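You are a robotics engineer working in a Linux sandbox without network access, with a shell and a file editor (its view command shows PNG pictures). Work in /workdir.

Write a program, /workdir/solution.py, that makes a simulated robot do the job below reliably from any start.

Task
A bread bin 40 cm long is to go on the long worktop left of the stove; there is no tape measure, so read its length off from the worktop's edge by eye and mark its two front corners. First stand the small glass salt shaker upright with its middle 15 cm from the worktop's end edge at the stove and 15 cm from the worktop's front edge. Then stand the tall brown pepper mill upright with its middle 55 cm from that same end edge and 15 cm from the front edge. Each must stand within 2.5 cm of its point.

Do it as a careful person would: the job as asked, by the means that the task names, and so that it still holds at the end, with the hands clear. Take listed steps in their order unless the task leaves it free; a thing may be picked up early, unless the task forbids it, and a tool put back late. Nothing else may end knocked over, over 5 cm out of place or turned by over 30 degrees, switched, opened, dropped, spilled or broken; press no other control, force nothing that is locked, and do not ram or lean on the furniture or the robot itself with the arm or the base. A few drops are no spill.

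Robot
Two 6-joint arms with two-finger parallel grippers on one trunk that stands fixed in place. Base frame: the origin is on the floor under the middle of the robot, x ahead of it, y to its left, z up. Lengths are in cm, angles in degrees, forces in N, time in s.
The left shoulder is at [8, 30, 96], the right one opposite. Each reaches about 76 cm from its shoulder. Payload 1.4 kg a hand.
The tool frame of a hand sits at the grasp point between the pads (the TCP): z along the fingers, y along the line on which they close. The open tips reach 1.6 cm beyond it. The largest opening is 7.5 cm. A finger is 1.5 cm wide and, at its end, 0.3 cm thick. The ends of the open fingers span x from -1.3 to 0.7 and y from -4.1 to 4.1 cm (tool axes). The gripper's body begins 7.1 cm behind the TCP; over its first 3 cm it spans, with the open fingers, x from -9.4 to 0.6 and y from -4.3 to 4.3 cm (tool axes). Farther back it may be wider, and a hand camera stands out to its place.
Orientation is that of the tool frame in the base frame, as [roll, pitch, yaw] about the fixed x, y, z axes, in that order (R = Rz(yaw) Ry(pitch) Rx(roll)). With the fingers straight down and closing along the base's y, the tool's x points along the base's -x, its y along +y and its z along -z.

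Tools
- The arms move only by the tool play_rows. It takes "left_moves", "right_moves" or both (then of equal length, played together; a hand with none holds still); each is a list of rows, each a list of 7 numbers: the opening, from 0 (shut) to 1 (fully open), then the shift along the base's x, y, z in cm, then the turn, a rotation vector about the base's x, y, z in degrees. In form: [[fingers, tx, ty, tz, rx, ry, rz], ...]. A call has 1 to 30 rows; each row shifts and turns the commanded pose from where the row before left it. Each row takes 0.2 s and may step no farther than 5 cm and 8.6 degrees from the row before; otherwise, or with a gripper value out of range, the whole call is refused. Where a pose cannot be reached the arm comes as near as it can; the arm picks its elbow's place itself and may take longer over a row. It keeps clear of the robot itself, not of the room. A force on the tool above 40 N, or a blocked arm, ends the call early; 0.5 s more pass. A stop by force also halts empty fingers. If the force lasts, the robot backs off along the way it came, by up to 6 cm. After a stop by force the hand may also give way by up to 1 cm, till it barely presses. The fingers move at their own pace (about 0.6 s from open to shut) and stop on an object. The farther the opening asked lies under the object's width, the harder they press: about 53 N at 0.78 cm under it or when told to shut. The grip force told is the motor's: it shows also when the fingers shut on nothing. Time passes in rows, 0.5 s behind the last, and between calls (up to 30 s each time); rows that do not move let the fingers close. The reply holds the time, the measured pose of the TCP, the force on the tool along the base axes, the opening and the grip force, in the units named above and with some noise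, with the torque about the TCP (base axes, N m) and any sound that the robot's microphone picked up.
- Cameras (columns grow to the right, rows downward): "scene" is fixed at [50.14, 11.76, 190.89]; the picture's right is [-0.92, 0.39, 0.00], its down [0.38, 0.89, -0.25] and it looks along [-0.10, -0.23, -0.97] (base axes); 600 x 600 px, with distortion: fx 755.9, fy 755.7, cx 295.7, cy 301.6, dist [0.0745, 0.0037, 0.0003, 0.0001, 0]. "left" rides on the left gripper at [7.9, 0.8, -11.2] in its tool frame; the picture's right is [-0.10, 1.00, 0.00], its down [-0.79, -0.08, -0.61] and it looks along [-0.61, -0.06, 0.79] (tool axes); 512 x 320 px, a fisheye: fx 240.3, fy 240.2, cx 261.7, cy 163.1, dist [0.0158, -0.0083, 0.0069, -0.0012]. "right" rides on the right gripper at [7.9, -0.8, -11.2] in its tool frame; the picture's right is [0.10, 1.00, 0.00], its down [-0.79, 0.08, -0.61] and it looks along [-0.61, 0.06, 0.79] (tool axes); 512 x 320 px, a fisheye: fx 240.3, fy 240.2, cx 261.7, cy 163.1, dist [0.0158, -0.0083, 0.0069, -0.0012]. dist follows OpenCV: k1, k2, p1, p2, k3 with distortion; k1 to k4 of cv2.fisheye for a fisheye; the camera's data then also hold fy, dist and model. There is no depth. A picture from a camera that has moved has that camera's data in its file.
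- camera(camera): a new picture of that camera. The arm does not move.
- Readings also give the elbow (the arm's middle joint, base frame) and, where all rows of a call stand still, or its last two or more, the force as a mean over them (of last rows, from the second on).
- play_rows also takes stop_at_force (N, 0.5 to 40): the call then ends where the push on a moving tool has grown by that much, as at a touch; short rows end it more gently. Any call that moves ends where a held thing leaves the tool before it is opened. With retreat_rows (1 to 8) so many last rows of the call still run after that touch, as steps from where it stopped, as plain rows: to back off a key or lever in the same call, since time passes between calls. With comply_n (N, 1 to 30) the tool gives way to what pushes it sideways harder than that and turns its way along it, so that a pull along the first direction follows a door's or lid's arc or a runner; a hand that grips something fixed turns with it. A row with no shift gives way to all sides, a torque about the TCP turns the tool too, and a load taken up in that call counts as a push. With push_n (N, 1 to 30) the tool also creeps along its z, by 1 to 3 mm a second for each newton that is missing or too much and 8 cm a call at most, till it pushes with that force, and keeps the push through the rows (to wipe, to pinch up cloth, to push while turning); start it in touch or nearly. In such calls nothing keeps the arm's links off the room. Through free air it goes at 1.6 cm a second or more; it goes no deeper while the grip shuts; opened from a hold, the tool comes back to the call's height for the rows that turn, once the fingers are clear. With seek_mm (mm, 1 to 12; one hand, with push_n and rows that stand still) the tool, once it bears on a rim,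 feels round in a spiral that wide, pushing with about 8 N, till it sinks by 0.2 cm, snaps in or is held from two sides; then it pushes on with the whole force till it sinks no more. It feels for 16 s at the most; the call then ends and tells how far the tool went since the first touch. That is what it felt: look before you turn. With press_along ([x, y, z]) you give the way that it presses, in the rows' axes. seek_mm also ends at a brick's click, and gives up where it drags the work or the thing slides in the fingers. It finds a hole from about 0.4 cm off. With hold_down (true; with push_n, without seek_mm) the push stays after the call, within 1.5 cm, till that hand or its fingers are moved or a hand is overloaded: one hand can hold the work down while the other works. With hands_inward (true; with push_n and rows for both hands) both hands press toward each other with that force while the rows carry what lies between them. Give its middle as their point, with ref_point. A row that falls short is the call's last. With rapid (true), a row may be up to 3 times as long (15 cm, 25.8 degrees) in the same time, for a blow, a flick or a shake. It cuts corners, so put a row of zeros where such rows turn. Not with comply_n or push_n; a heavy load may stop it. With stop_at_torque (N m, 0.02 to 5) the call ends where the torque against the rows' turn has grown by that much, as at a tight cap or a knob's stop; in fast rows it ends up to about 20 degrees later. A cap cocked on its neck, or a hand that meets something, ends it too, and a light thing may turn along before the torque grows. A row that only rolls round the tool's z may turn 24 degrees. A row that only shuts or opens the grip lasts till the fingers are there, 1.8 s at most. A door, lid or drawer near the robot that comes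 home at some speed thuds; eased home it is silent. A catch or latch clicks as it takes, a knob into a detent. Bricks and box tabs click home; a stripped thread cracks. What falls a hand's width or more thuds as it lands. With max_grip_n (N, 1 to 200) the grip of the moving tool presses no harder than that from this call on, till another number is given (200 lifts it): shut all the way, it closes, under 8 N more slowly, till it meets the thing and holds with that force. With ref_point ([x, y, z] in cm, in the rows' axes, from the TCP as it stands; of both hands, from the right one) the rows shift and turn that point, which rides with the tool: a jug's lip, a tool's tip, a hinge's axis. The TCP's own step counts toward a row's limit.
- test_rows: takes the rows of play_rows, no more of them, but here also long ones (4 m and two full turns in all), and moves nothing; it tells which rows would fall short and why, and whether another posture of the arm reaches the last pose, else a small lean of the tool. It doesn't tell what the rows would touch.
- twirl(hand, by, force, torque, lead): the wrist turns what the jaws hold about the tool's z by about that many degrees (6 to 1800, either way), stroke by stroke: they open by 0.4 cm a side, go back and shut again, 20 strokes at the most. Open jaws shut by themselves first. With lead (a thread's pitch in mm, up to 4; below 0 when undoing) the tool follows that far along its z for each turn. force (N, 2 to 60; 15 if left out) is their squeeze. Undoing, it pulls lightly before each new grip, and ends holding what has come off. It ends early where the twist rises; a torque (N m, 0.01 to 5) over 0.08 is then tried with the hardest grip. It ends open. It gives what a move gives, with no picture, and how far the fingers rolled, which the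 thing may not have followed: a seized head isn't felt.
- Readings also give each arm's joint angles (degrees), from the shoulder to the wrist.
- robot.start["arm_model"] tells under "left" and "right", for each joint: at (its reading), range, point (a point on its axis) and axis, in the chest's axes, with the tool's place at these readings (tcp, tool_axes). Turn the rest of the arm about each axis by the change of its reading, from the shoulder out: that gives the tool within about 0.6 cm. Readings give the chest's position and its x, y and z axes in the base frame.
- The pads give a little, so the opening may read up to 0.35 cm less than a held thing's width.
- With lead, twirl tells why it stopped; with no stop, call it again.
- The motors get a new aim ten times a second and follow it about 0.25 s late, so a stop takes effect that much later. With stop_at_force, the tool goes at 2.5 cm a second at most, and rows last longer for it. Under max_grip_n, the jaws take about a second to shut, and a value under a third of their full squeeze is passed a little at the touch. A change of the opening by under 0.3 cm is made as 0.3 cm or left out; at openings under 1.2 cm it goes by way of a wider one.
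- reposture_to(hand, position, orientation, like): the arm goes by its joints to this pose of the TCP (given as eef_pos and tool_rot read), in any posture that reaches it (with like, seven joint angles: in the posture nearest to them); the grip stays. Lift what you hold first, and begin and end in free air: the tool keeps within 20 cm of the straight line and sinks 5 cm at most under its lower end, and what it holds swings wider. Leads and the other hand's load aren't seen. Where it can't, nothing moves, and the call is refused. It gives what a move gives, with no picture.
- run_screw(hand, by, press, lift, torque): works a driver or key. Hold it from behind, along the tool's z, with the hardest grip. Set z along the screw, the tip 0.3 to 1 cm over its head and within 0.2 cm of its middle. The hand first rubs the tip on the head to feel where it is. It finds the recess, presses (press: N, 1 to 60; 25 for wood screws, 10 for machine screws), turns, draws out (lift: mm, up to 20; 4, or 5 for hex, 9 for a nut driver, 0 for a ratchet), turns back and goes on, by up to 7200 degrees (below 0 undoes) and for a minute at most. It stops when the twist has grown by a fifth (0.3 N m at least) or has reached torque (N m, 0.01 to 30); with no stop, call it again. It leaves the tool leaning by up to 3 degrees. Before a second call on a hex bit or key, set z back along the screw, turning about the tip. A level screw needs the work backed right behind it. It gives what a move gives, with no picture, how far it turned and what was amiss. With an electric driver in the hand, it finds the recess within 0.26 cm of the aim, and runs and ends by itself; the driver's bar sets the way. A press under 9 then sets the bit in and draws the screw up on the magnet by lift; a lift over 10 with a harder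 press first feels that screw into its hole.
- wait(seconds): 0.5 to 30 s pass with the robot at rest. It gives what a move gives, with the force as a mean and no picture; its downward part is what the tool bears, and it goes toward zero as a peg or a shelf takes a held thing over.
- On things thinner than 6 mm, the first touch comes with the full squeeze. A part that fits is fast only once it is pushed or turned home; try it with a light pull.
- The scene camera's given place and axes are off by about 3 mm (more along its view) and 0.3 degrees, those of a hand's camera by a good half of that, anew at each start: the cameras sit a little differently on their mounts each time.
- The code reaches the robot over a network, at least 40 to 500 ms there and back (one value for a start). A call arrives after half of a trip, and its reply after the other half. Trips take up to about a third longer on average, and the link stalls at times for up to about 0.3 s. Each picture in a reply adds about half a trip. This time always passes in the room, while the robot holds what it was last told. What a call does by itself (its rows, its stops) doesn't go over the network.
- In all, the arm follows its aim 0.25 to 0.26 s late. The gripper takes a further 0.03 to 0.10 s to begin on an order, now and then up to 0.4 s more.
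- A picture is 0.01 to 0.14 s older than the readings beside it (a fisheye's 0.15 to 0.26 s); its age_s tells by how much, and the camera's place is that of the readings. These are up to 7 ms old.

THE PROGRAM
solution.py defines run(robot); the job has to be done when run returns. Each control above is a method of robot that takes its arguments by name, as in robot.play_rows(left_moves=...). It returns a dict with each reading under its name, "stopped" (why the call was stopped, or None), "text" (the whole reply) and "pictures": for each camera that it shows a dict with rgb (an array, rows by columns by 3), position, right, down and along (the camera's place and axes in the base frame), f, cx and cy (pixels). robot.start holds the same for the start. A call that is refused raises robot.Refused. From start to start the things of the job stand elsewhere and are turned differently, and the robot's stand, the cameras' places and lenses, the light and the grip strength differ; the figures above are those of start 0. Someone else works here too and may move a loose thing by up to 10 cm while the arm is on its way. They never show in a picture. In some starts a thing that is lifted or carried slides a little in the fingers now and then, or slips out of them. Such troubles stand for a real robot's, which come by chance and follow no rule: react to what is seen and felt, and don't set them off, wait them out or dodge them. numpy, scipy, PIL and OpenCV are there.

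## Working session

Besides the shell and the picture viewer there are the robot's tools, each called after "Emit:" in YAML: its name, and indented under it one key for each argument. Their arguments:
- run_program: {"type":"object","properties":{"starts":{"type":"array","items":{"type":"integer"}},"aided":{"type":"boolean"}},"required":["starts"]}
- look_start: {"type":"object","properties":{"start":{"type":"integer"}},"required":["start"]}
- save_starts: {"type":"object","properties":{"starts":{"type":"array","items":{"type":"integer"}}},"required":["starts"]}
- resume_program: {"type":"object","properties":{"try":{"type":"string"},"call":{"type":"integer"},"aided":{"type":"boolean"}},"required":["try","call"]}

Start 0 reads:
t: 0.0
left_eef_pos: [30.3, 30.11, 88.58]
left_tool_rot: [-179.9, -0.7, 179.9]
left_contact_force: [-0.7, 0.7, 0.3]
left_ft_torque: [0.02, -0.01, 0.03]
left_width: 7.5
left_grip_force: 0.0
left_joint angles: [-0.3, 8.0, 0.0, 118.2, 54.6, 89.9, -0.4]
left_elbow: [11.69, 30.0, 122.11]
right_eef_pos: [30.31, -30.02, 88.45]
right_tool_rot: [-179.7, -0.6, -179.2]
right_contact_force: [0.0, 0.8, 0.6]
right_ft_torque: [0.06, 0.03, 0.0]
right_width: 7.5
right_grip_force: 0.0
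right_joint angles: [0.3, 8.0, 0.0, 118.4, 54.2, 90.3, -0.5]
right_elbow: [11.7, -30.0, 122.1]
chest position: [0.0, 0.01, 96.0]
chest axes: [[1.0, 0.0, 0.0], [0.0, 1.0, 0.0], [0.0, 0.0, 1.0]]
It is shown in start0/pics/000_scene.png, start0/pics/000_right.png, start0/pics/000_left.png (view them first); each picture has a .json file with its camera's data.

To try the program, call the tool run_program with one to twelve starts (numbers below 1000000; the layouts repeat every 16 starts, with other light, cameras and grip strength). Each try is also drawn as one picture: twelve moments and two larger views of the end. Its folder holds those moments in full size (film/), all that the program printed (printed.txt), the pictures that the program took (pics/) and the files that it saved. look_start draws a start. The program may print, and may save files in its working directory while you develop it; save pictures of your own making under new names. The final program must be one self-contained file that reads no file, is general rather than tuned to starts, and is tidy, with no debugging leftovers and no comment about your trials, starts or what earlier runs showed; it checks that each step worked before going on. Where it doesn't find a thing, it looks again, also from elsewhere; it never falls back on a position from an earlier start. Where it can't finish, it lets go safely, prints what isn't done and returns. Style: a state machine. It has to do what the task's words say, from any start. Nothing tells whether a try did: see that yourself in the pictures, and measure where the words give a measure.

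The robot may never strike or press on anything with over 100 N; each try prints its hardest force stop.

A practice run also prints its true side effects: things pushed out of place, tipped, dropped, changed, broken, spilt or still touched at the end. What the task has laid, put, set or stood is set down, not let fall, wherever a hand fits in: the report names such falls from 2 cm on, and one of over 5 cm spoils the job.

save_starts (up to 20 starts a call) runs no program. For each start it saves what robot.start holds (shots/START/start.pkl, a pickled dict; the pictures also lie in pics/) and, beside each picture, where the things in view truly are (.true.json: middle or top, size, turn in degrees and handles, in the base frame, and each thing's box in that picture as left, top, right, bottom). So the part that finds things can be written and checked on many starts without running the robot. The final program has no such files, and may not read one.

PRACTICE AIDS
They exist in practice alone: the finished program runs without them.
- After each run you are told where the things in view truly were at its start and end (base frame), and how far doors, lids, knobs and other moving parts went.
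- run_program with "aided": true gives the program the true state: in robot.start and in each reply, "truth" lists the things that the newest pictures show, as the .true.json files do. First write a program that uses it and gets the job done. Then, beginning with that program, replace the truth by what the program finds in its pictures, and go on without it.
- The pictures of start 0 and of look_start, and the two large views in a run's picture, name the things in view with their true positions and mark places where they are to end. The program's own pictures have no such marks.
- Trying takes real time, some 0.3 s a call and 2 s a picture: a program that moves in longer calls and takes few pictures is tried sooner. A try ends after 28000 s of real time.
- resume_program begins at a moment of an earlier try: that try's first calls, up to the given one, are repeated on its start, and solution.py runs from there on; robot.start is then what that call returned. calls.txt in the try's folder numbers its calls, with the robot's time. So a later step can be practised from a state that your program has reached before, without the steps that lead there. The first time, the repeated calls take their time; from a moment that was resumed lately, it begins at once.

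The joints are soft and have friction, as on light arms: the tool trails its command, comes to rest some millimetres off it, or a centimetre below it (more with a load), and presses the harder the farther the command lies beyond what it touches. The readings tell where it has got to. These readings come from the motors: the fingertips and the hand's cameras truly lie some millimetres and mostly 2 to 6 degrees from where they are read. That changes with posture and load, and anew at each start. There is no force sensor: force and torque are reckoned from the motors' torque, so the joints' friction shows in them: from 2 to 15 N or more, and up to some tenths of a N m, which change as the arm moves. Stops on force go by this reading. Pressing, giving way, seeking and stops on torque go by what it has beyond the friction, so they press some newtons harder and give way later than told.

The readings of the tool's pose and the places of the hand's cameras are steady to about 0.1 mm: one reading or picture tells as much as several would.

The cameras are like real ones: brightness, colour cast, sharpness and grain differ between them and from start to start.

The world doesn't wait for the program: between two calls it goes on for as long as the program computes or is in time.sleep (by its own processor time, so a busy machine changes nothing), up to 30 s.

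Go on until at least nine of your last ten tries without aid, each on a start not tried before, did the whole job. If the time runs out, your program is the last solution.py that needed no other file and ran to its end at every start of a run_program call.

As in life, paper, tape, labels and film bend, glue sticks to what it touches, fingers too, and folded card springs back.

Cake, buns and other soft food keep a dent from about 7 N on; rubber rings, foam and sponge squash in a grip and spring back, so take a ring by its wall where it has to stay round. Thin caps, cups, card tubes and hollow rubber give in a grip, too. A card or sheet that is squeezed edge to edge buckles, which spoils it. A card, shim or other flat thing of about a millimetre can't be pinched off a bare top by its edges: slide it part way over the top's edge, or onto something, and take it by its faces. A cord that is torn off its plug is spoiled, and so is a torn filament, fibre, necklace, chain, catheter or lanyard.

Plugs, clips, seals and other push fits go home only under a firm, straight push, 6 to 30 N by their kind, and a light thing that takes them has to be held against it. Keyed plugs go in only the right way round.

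```bash
cd /workdir; ls -laR . | head -50; for f in start0/pics/*.json; do echo $f; cat $f; echo; done; nproc; free -g; python3 -V; pip list 2>/dev/null
```

```text
.:
total 16
drwxr-xr-x  4 agent agent 4096 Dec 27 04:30 .
drwxr-xr-x 22 root  root  4096 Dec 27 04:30 ..
drwxr-xr-x  2 agent agent 4096 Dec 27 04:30 pics
drwxr-xr-x  3 agent agent 4096 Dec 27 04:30 start0

./pics:
total 8
drwxr-xr-x 2 agent agent 4096 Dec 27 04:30 .
drwxr-xr-x 4 agent agent 4096 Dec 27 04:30 ..

./start0:
total 12
drwxr-xr-x 3 agent agent 4096 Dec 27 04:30 .
drwxr-xr-x 4 agent agent 4096 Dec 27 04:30 ..
drwxr-xr-x 2 agent agent 4096 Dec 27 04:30 pics

./start0/pics:
total 908
drwxr-xr-x 2 agent agent   4096 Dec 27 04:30 .
drwxr-xr-x 3 agent agent   4096 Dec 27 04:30 ..
-rw-r--r-- 1 agent agent    271 Jan  1  1970 000_left.json
-rw-r--r-- 1 agent agent 228477 Jan  1  1970 000_left.png
-rw-r--r-- 1 agent agent    272 Jan  1  1970 000_right.json
-rw-r--r-- 1 agent agent 203527 Jan  1  1970 000_right.png
-rw-r--r-- 1 agent agent    268 Jan  1  1970 000_scene.json
-rw-r--r-- 1 agent agent 474251 Jan  1  1970 000_scene.png
start0/pics/000_left.json
{"position": [22.57, 30.9, 99.89], "right": [0.0994, 0.995, -0.0048], "down": [0.7943, -0.0763, 0.6026], "along": [0.5993, -0.0637, -0.798], "f": 240.3, "cx": 261.7, "cy": 163.1, "fy": 240.2, "dist": [0.0158, -0.0083, 0.0069, -0.0012], "model": "fisheye", "age_s": 0.211}
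start0/pics/000_right.json
{"position": [22.55, -30.75, 99.84], "right": [-0.1102, 0.9939, -0.0049], "down": [0.792, 0.0908, 0.6036], "along": [0.6005, 0.0626, -0.7972], "f": 240.3, "cx": 261.7, "cy": 163.1, "fy": 240.2, "dist": [0.0158, -0.0083, 0.0069, -0.0012], "model": "fisheye", "age_s": 0.25}
start0/pics/000_scene.json
{"position": [50.14, 11.76, 190.89], "right": [-0.919, 0.3942, 0.0], "down": [0.382, 0.8906, -0.247], "along": [-0.0974, -0.227, -0.969], "f": 755.9, "cx": 295.7, "cy": 301.6, "fy": 755.7, "dist": [0.0745, 0.0037, 0.0003, 0.0001, 0], "model": "radial", "age_s": 0.105}
2
               total        used        free      shared  buff/cache   available
Mem:               3           0           3           0           0           3
Swap:              0           0           0
Python 3.13.15
```

View /workdir/start0/pics/000_scene.png

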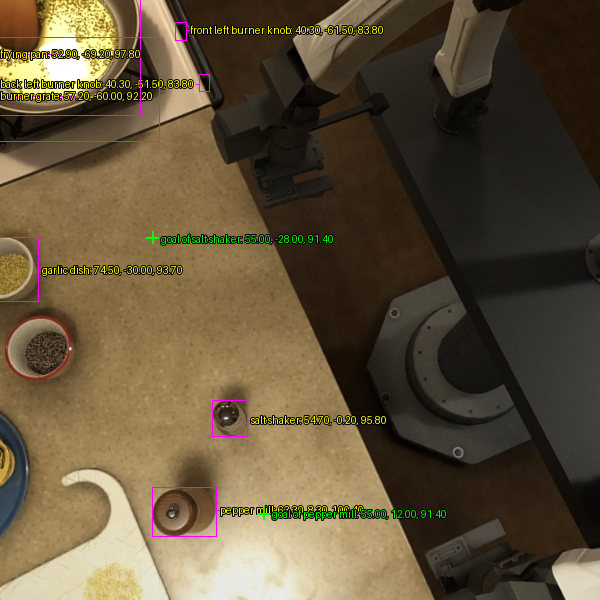

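View /workdir/start0/pics/000_right.png

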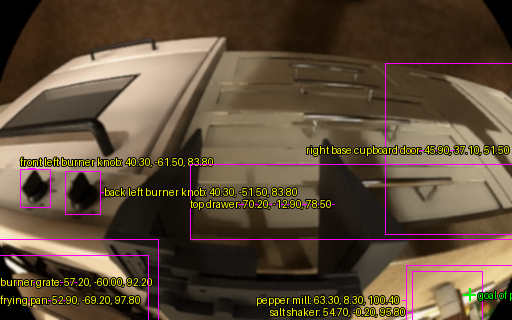

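View /workdir/start0/pics/000_left.png

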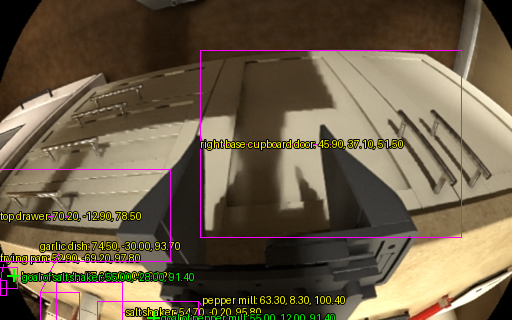

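Emit:
save_starts:
  starts: [0,1,2,3,4,5,6,7,8,9,10,11,12,13,14,15,16,17,18,19]

```text
shots/0: start.pkl, pics/000_scene.true.json, pics/000_right.true.json, pics/000_left.true.json
shots/1: start.pkl, pics/000_scene.true.json, pics/000_right.true.json, pics/000_left.true.json
shots/2: start.pkl, pics/000_scene.true.json, pics/000_right.true.json, pics/000_left.true.json
shots/3: start.pkl, pics/000_scene.true.json, pics/000_right.true.json, pics/000_left.true.json
shots/4: start.pkl, pics/000_scene.true.json, pics/000_right.true.json, pics/000_left.true.json
shots/5: start.pkl, pics/000_scene.true.json, pics/000_right.true.json, pics/000_left.true.json
shots/6: start.pkl, pics/000_scene.true.json, pics/000_right.true.json, pics/000_left.true.json
shots/7: start.pkl, pics/000_scene.true.json, pics/000_right.true.json, pics/000_left.true.json
shots/8: start.pkl, pics/000_scene.true.json, pics/000_right.true.json, pics/000_left.true.json
shots/9: start.pkl, pics/000_scene.true.json, pics/000_right.true.json, pics/000_left.true.json
shots/10: start.pkl, pics/000_scene.true.json, pics/000_right.true.json, pics/000_left.true.json
shots/11: start.pkl, pics/000_scene.true.json, pics/000_right.true.json, pics/000_left.true.json
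shots/12: start.pkl, pics/000_scene.true.json, pics/000_right.true.json, pics/000_left.true.json
shots/13: start.pkl, pics/000_scene.true.json, pics/000_right.true.json, pics/000_left.true.json
shots/14: start.pkl, pics/000_scene.true.json, pics/000_right.true.json, pics/000_left.true.json
shots/15: start.pkl, pics/000_scene.true.json, pics/000_right.true.json, pics/000_left.true.json
shots/16: start.pkl, pics/000_scene.true.json, pics/000_right.true.json, pics/000_left.true.json
shots/17: start.pkl, pics/000_scene.true.json, pics/000_right.true.json, pics/000_left.true.json
shots/18: start.pkl, pics/000_scene.true.json, pics/000_right.true.json, pics/000_left.true.json
shots/19: start.pkl, pics/000_scene.true.json, pics/000_right.true.json, pics/000_left.true.json
```

```bash
cd /workdir; ls -R shots/0; cat shots/0/pics/*.true.json; python3 -c "
import pickle
d=pickle.load(open('shots/0/start.pkl','rb'))
for k,v in d.items():
    if k=='pictures':
        for c,p in v.items(): print(c,{a:(b if a!='rgb' else b.shape) for a,b in p.items()})
    else: print(k,':',v)
import numpy, scipy, cv2, PIL
print(numpy.__version__, scipy.__version__, cv2.__version__, PIL.__version__)
"
```

```text
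shots/0:
pics
start.pkl

shots/0/pics:
000_left.json
000_left.png
000_left.true.json
000_right.json
000_right.png
000_right.true.json
000_scene.json
000_scene.png
000_scene.true.json
{"time_s": 0.0, "things": [{"name": "salt shaker", "centre": [54.7, -0.2, 95.8], "size": [4.2, 4.2, 8.8], "yaw": 176.0, "tilt": 0, "foot_top_z": [91.4, 100.2], "box": [56, 282, 122, 358]}, {"name": "pepper mill", "centre": [63.3, 8.3, 100.4], "size": [5.6, 5.6, 18.0], "yaw": -48.0, "tilt": 0, "foot_top_z": [91.4, 109.4], "box": [97, 301, 198, 423]}, {"name": "back left burner knob", "centre": [40.3, -51.5, 83.8], "handles": [[39.3, -51.5, 83.8]], "moves": "turns", "axis": [-1.0, 0.0, 0.0], "pivot": [41.3, -51.5, 83.8], "now": 0.0, "shut_open": [0.0, 165.0]}, {"name": "front left burner knob", "centre": [40.3, -61.5, 83.8], "handles": [[39.3, -61.5, 83.8]], "moves": "turns", "axis": [-1.0, 0.0, 0.0], "pivot": [41.3, -61.5, 83.8], "now": 0.0, "shut_open": [0.0, 165.0]}, {"name": "burner grate", "centre": [57.2, -60.0, 92.2], "size": [22.3, 23.0, 2.4], "yaw": -90.0, "tilt": 0, "foot_top_z": [91.0, 93.4], "box": [-3, 267, 17, 288]}, {"name": "right base cupboard door", "centre": [45.9, 37.1, 51.5], "handles": [[41.2, 53.1, 75.5]], "moves": "turns", "axis": [0.0, 0.0, 1.0], "pivot": [45.0, 17.3, 51.4], "now": 0.0, "shut_open": [0.0, 108.0], "box": [200, 50, 461, 237]}, {"name": "frying pan", "centre": [52.9, -69.2, 97.8], "size": [46.8, 26.5, 8.8], "yaw": -118.0, "tilt": 0, "foot_top_z": [93.4, 102.2], "handles": [[45.9, -82.3, 100.8]], "box": [0, 280, 6, 295]}, {"name": "garlic dish", "centre": [74.5, -30.0, 93.7], "size": [8.3, 8.1, 4.7], "yaw": -90.0, "tilt": 0, "foot_top_z": [91.4, 96.1], "box": [40, 292, 79, 326]}, {"name": "top drawer", "centre": [70.2, -12.9, 78.5], "handles": [[41.2, -12.9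, 80.4]], "moves": "slides", "axis": [-1.0, 0.0, 0.0], "now": 0.0, "shut_open": [0.0, 57.5], "box": [-16, 169, 170, 261]}]}{"time_s": 0.0, "things": [{"name": "salt shaker", "centre": [54.7, -0.2, 95.8], "size": [4.2, 4.2, 8.8], "yaw": 176.0, "tilt": 0, "foot_top_z": [91.4, 100.2], "box": [412, 271, 482, 352]}, {"name": "pepper mill", "centre": [63.3, 8.3, 100.4], "size": [5.6, 5.6, 18.0], "yaw": -48.0, "tilt": 0, "foot_top_z": [91.4, 109.4], "box": [406, 265, 513, 403]}, {"name": "back left burner knob", "centre": [40.3, -51.5, 83.8], "handles": [[39.3, -51.5, 83.8]], "moves": "turns", "axis": [-1.0, 0.0, 0.0], "pivot": [41.3, -51.5, 83.8], "now": 0.0, "shut_open": [0.0, 165.0], "box": [65, 171, 100, 214]}, {"name": "front left burner knob", "centre": [40.3, -61.5, 83.8], "handles": [[39.3, -61.5, 83.8]], "moves": "turns", "axis": [-1.0, 0.0, 0.0], "pivot": [41.3, -61.5, 83.8], "now": 0.0, "shut_open": [0.0, 165.0], "box": [20, 169, 50, 207]}, {"name": "burner grate", "centre": [57.2, -60.0, 92.2], "size": [22.3, 23.0, 2.4], "yaw": -90.0, "tilt": 0, "foot_top_z": [91.0, 93.4], "box": [-5, 239, 158, 328]}, {"name": "right base cupboard door", "centre": [45.9, 37.1, 51.5], "handles": [[41.2, 53.1, 75.5]], "moves": "turns", "axis": [0.0, 0.0, 1.0], "pivot": [45.0, 17.3, 51.4], "now": 0.0, "shut_open": [0.0, 108.0], "box": [385, 63, 537, 234]}, {"name": "frying pan", "centre": [52.9, -69.2, 97.8], "size": [46.8, 26.5, 8.8], "yaw": -118.0, "tilt": 0, "foot_top_z": [93.4, 102.2], "handles": [[45.9, -82.3, 100.8]], "box": [-6, 255, 148, 349]}, {"name": "garlic dish", "centre": [74.5, -30.0, 93.7], "size": [8.3, 8.1, 4.7], "yaw": -90.0, "tilt": 0, "foot_top_z": [91.4, 96.1]}, {"name": "top drawer", "centre": [70.2, -12.9, 78.5], "handles": [[41.2, -12.9, 80.4]], "moves": "slides",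 "axis": [-1.0, 0.0, 0.0], "now": 0.0, "shut_open": [0.0, 57.5], "box": [190, 164, 519, 239]}]}{"time_s": 0.0, "things": [{"name": "salt shaker", "centre": [54.7, -0.2, 95.8], "size": [4.2, 4.2, 8.8], "yaw": 176.0, "tilt": 0, "foot_top_z": [91.4, 100.2], "box": [212, 400, 247, 436]}, {"name": "pepper mill", "centre": [63.3, 8.3, 100.4], "size": [5.6, 5.6, 18.0], "yaw": -48.0, "tilt": 0, "foot_top_z": [91.4, 109.4], "box": [152, 487, 216, 536]}, {"name": "back left burner knob", "centre": [40.3, -51.5, 83.8], "handles": [[39.3, -51.5, 83.8]], "moves": "turns", "axis": [-1.0, 0.0, 0.0], "pivot": [41.3, -51.5, 83.8], "now": 0.0, "shut_open": [0.0, 165.0], "box": [199, 74, 209, 91]}, {"name": "front left burner knob", "centre": [40.3, -61.5, 83.8], "handles": [[39.3, -61.5, 83.8]], "moves": "turns", "axis": [-1.0, 0.0, 0.0], "pivot": [41.3, -61.5, 83.8], "now": 0.0, "shut_open": [0.0, 165.0], "box": [175, 22, 186, 40]}, {"name": "burner grate", "centre": [57.2, -60.0, 92.2], "size": [22.3, 23.0, 2.4], "yaw": -90.0, "tilt": 0, "foot_top_z": [91.0, 93.4], "box": [-8, 37, 159, 141]}, {"name": "right base cupboard door", "centre": [45.9, 37.1, 51.5], "handles": [[41.2, 53.1, 75.5]], "moves": "turns", "axis": [0.0, 0.0, 1.0], "pivot": [45.0, 17.3, 51.4], "now": 0.0, "shut_open": [0.0, 108.0]}, {"name": "frying pan", "centre": [52.9, -69.2, 97.8], "size": [46.8, 26.5, 8.8], "yaw": -118.0, "tilt": 0, "foot_top_z": [93.4, 102.2], "handles": [[45.9, -82.3, 100.8]], "box": [-15, -9, 140, 115]}, {"name": "garlic dish", "centre": [74.5, -30.0, 93.7], "size": [8.3, 8.1, 4.7], "yaw": -90.0, "tilt": 0, "foot_top_z": [91.4, 96.1], "box": [-12, 237, 38, 301]}, {"name": "top drawer", "centre": [70.2, -12.9, 78.5], "handles": [[41.2, -12.9, 80.4]], "moves": "slides", "axis": [-1.0, 0.0, 0.0],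 "now": 0.0, "shut_open": [0.0, 57.5]}]}stopped : None
text : t: 0.0
left_eef_pos: [30.3, 30.11, 88.58]
left_tool_rot: [-179.9, -0.7, 179.9]
left_contact_force: [-0.7, 0.7, 0.3]
left_ft_torque: [0.02, -0.01, 0.03]
left_width: 7.5
left_grip_force: 0.0
left_joint angles: [-0.3, 8.0, 0.0, 118.2, 54.6, 89.9, -0.4]
left_elbow: [11.69, 30.0, 122.11]
right_eef_pos: [30.31, -30.02, 88.45]
right_tool_rot: [-179.7, -0.6, -179.2]
right_contact_force: [0.0, 0.8, 0.6]
right_ft_torque: [0.06, 0.03, 0.0]
right_width: 7.5
right_grip_force: 0.0
right_joint angles: [0.3, 8.0, 0.0, 118.4, 54.2, 90.3, -0.5]
right_elbow: [11.7, -30.0, 122.1]
chest position: [0.0, 0.01, 96.0]
chest axes: [[1.0, 0.0, 0.0], [0.0, 1.0, 0.0], [0.0, 0.0, 1.0]]
t : 0.0
left_eef_pos : [30.3, 30.11, 88.58]
left_tool_rot : [-179.9, -0.7, 179.9]
left_contact_force : [-0.7, 0.7, 0.3]
left_ft_torque : [0.02, -0.01, 0.03]
left_width : 7.5
left_grip_force : 0.0
left_joint angles : [-0.3, 8.0, 0.0, 118.2, 54.6, 89.9, -0.4]
left_elbow : [11.69, 30.0, 122.11]
right_eef_pos : [30.31, -30.02, 88.45]
right_tool_rot : [-179.7, -0.6, -179.2]
right_contact_force : [0.0, 0.8, 0.6]
right_ft_torque : [0.06, 0.03, 0.0]
right_width : 7.5
right_grip_force : 0.0
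right_joint angles : [0.3, 8.0, 0.0, 118.4, 54.2, 90.3, -0.5]
right_elbow : [11.7, -30.0, 122.1]
chest position : [0.0, 0.01, 96.0]
chest axes : [[1.0, 0.0, 0.0], [0.0, 1.0, 0.0], [0.0, 0.0, 1.0]]
scene {'position': array([ 50.14,  11.76, 190.89]), 'right': array([-0.919 ,  0.3942,  0.    ]), 'down': array([ 0.382 ,  0.8906, -0.247 ]), 'along': array([-0.0974, -0.227 , -0.969 ]), 'f': 755.9, 'cx': 295.7, 'cy': 301.6, 'fy': 755.7, 'dist': array([0.0745, 0.0037, 0.0003, 0.0001, 0.    ]), 'model': 'radial', 'age_s': 0.105, 'rgb': (600, 600, 3)}
right {'position': array([ 22.55, -30.75,  99.84]), 'right': array([-0.1102,  0.9939, -0.0049]), 'down': array([0.792 , 0.0908, 0.6036]), 'along': array([ 0.6005,  0.0626, -0.7972]), 'f': 240.3, 'cx': 261.7, 'cy': 163.1, 'fy': 240.2, 'dist': array([ 0.0158, -0.0083,  0.0069, -0.0012]), 'model': 'fisheye', 'age_s': 0.25, 'rgb': (320, 512, 3)}
left {'position': array([22.57, 30.9 , 99.89]), 'right': array([ 0.0994,  0.995 , -0.0048]), 'down': array([ 0.7943, -0.0763,  0.6026]), 'along': array([ 0.5993, -0.0637, -0.798 ]), 'f': 240.3, 'cx': 261.7, 'cy': 163.1, 'fy': 240.2, 'dist': array([ 0.0158, -0.0083,  0.0069, -0.0012]), 'model': 'fisheye', 'age_s': 0.211, 'rgb': (320, 512, 3)}
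arm_model : {'left': {'at': [-0.28, 7.98, 0.0, 118.17, 54.55, 89.86, -0.36], 'range': [[-148.0, 173.0], [-88.0, 118.0], [0.0, 0.0], [2.0, 175.0], [-88.0, 88.0], [2.0, 178.0], [-118.0, 118.0]], 'point': [[6.0, 30.0, -4.09], [8.0, 30.01, 0.0], [8.0, 30.01, 0.0], [11.67, 30.03, 26.14], [34.99, 30.14, 16.54], [38.85, 30.16, 9.09], [34.86, 30.13, 5.61]], 'axis': [[0.0, 0.0, -1.0], [-0.005, 1.0, 0.0], [0.0, 0.0, 0.0], [-0.005, 1.0, 0.0], [-0.005, 1.0, 0.0], [0.9999, 0.005, -0.0122], [0.0122, 0.0025, 0.9999]], 'slides': [False, False, False, False, False, False, False], 'tcp': [30.3, 30.11, -7.44], 'tool_axes': [[-0.9999, 0.0013, 0.0122], [0.0013, 1.0, -0.0025], [-0.0122, -0.0025, -0.9999]]}, 'right': {'at': [0.25, 7.96, 0.0, 118.42, 54.18, 90.3, -0.53], 'range': [[-148.0, 173.0], [-88.0, 118.0], [0.0, 0.0], [2.0, 175.0], [-88.0, 88.0], [2.0, 178.0], [-118.0, 118.0]], 'point': [[6.0, -30.0, -4.09], [8.0, -29.99, 0.0], [8.0, -29.99, 0.0], [11.65, -29.97, 26.15], [34.94, -29.87, 16.44], [38.82, -29.85, 9.01], [34.83, -29.89, 5.51]], 'axis': [[0.0, 0.0, 1.0], [-0.0044, 1.0, 0.0], [0.0, 0.0, 0.0], [-0.0044, 1.0, 0.0], [-0.0044, 1.0, 0.0], [-0.9999, -0.0044, 0.0098], [-0.0098, -0.0052, -0.9999]], 'slides': [False, False, False, False, False, False, False], 'tcp': [30.3, -30.02, -7.54], 'tool_axes': [[-0.9999, -0.0136, 0.0098], [-0.0137, 0.9999, -0.0051], [-0.0098, -0.0052, -0.9999]]}}
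2.3.5 1.16.1 4.12.0 12.3.0
```

```bash
cd /workdir; mkdir -p dev; cat > dev/mont.py <<'E'
import pickle,sys,numpy as np
from PIL import Image, ImageDraw
def mont(starts,out,cam='scene',cols=3):
    ims=[]
    for s in starts:
        d=pickle.load(open(f'shots/{s}/start.pkl','rb'))
        im=Image.fromarray(d['pictures'][cam]['rgb']); ImageDraw.Draw(im).text((5,5),str(s),fill=(0,255,0),font_size=24); ims.append(im)
    w,h=ims[0].size
    M=Image.new('RGB',(w*cols,h*((len(ims)+cols-1)//cols)))
    for i,im in enumerate(ims): M.paste(im,((i%cols)*w,(i//cols)*h))
    M.save(out)
if __name__=='__main__':
    mont(range(0,6),'dev/m0.png'); mont(range(6,12),'dev/m1.png'); mont(range(12,18),'dev/m2.png')
E
python3 dev/mont.py
```

```text
(no output)
```

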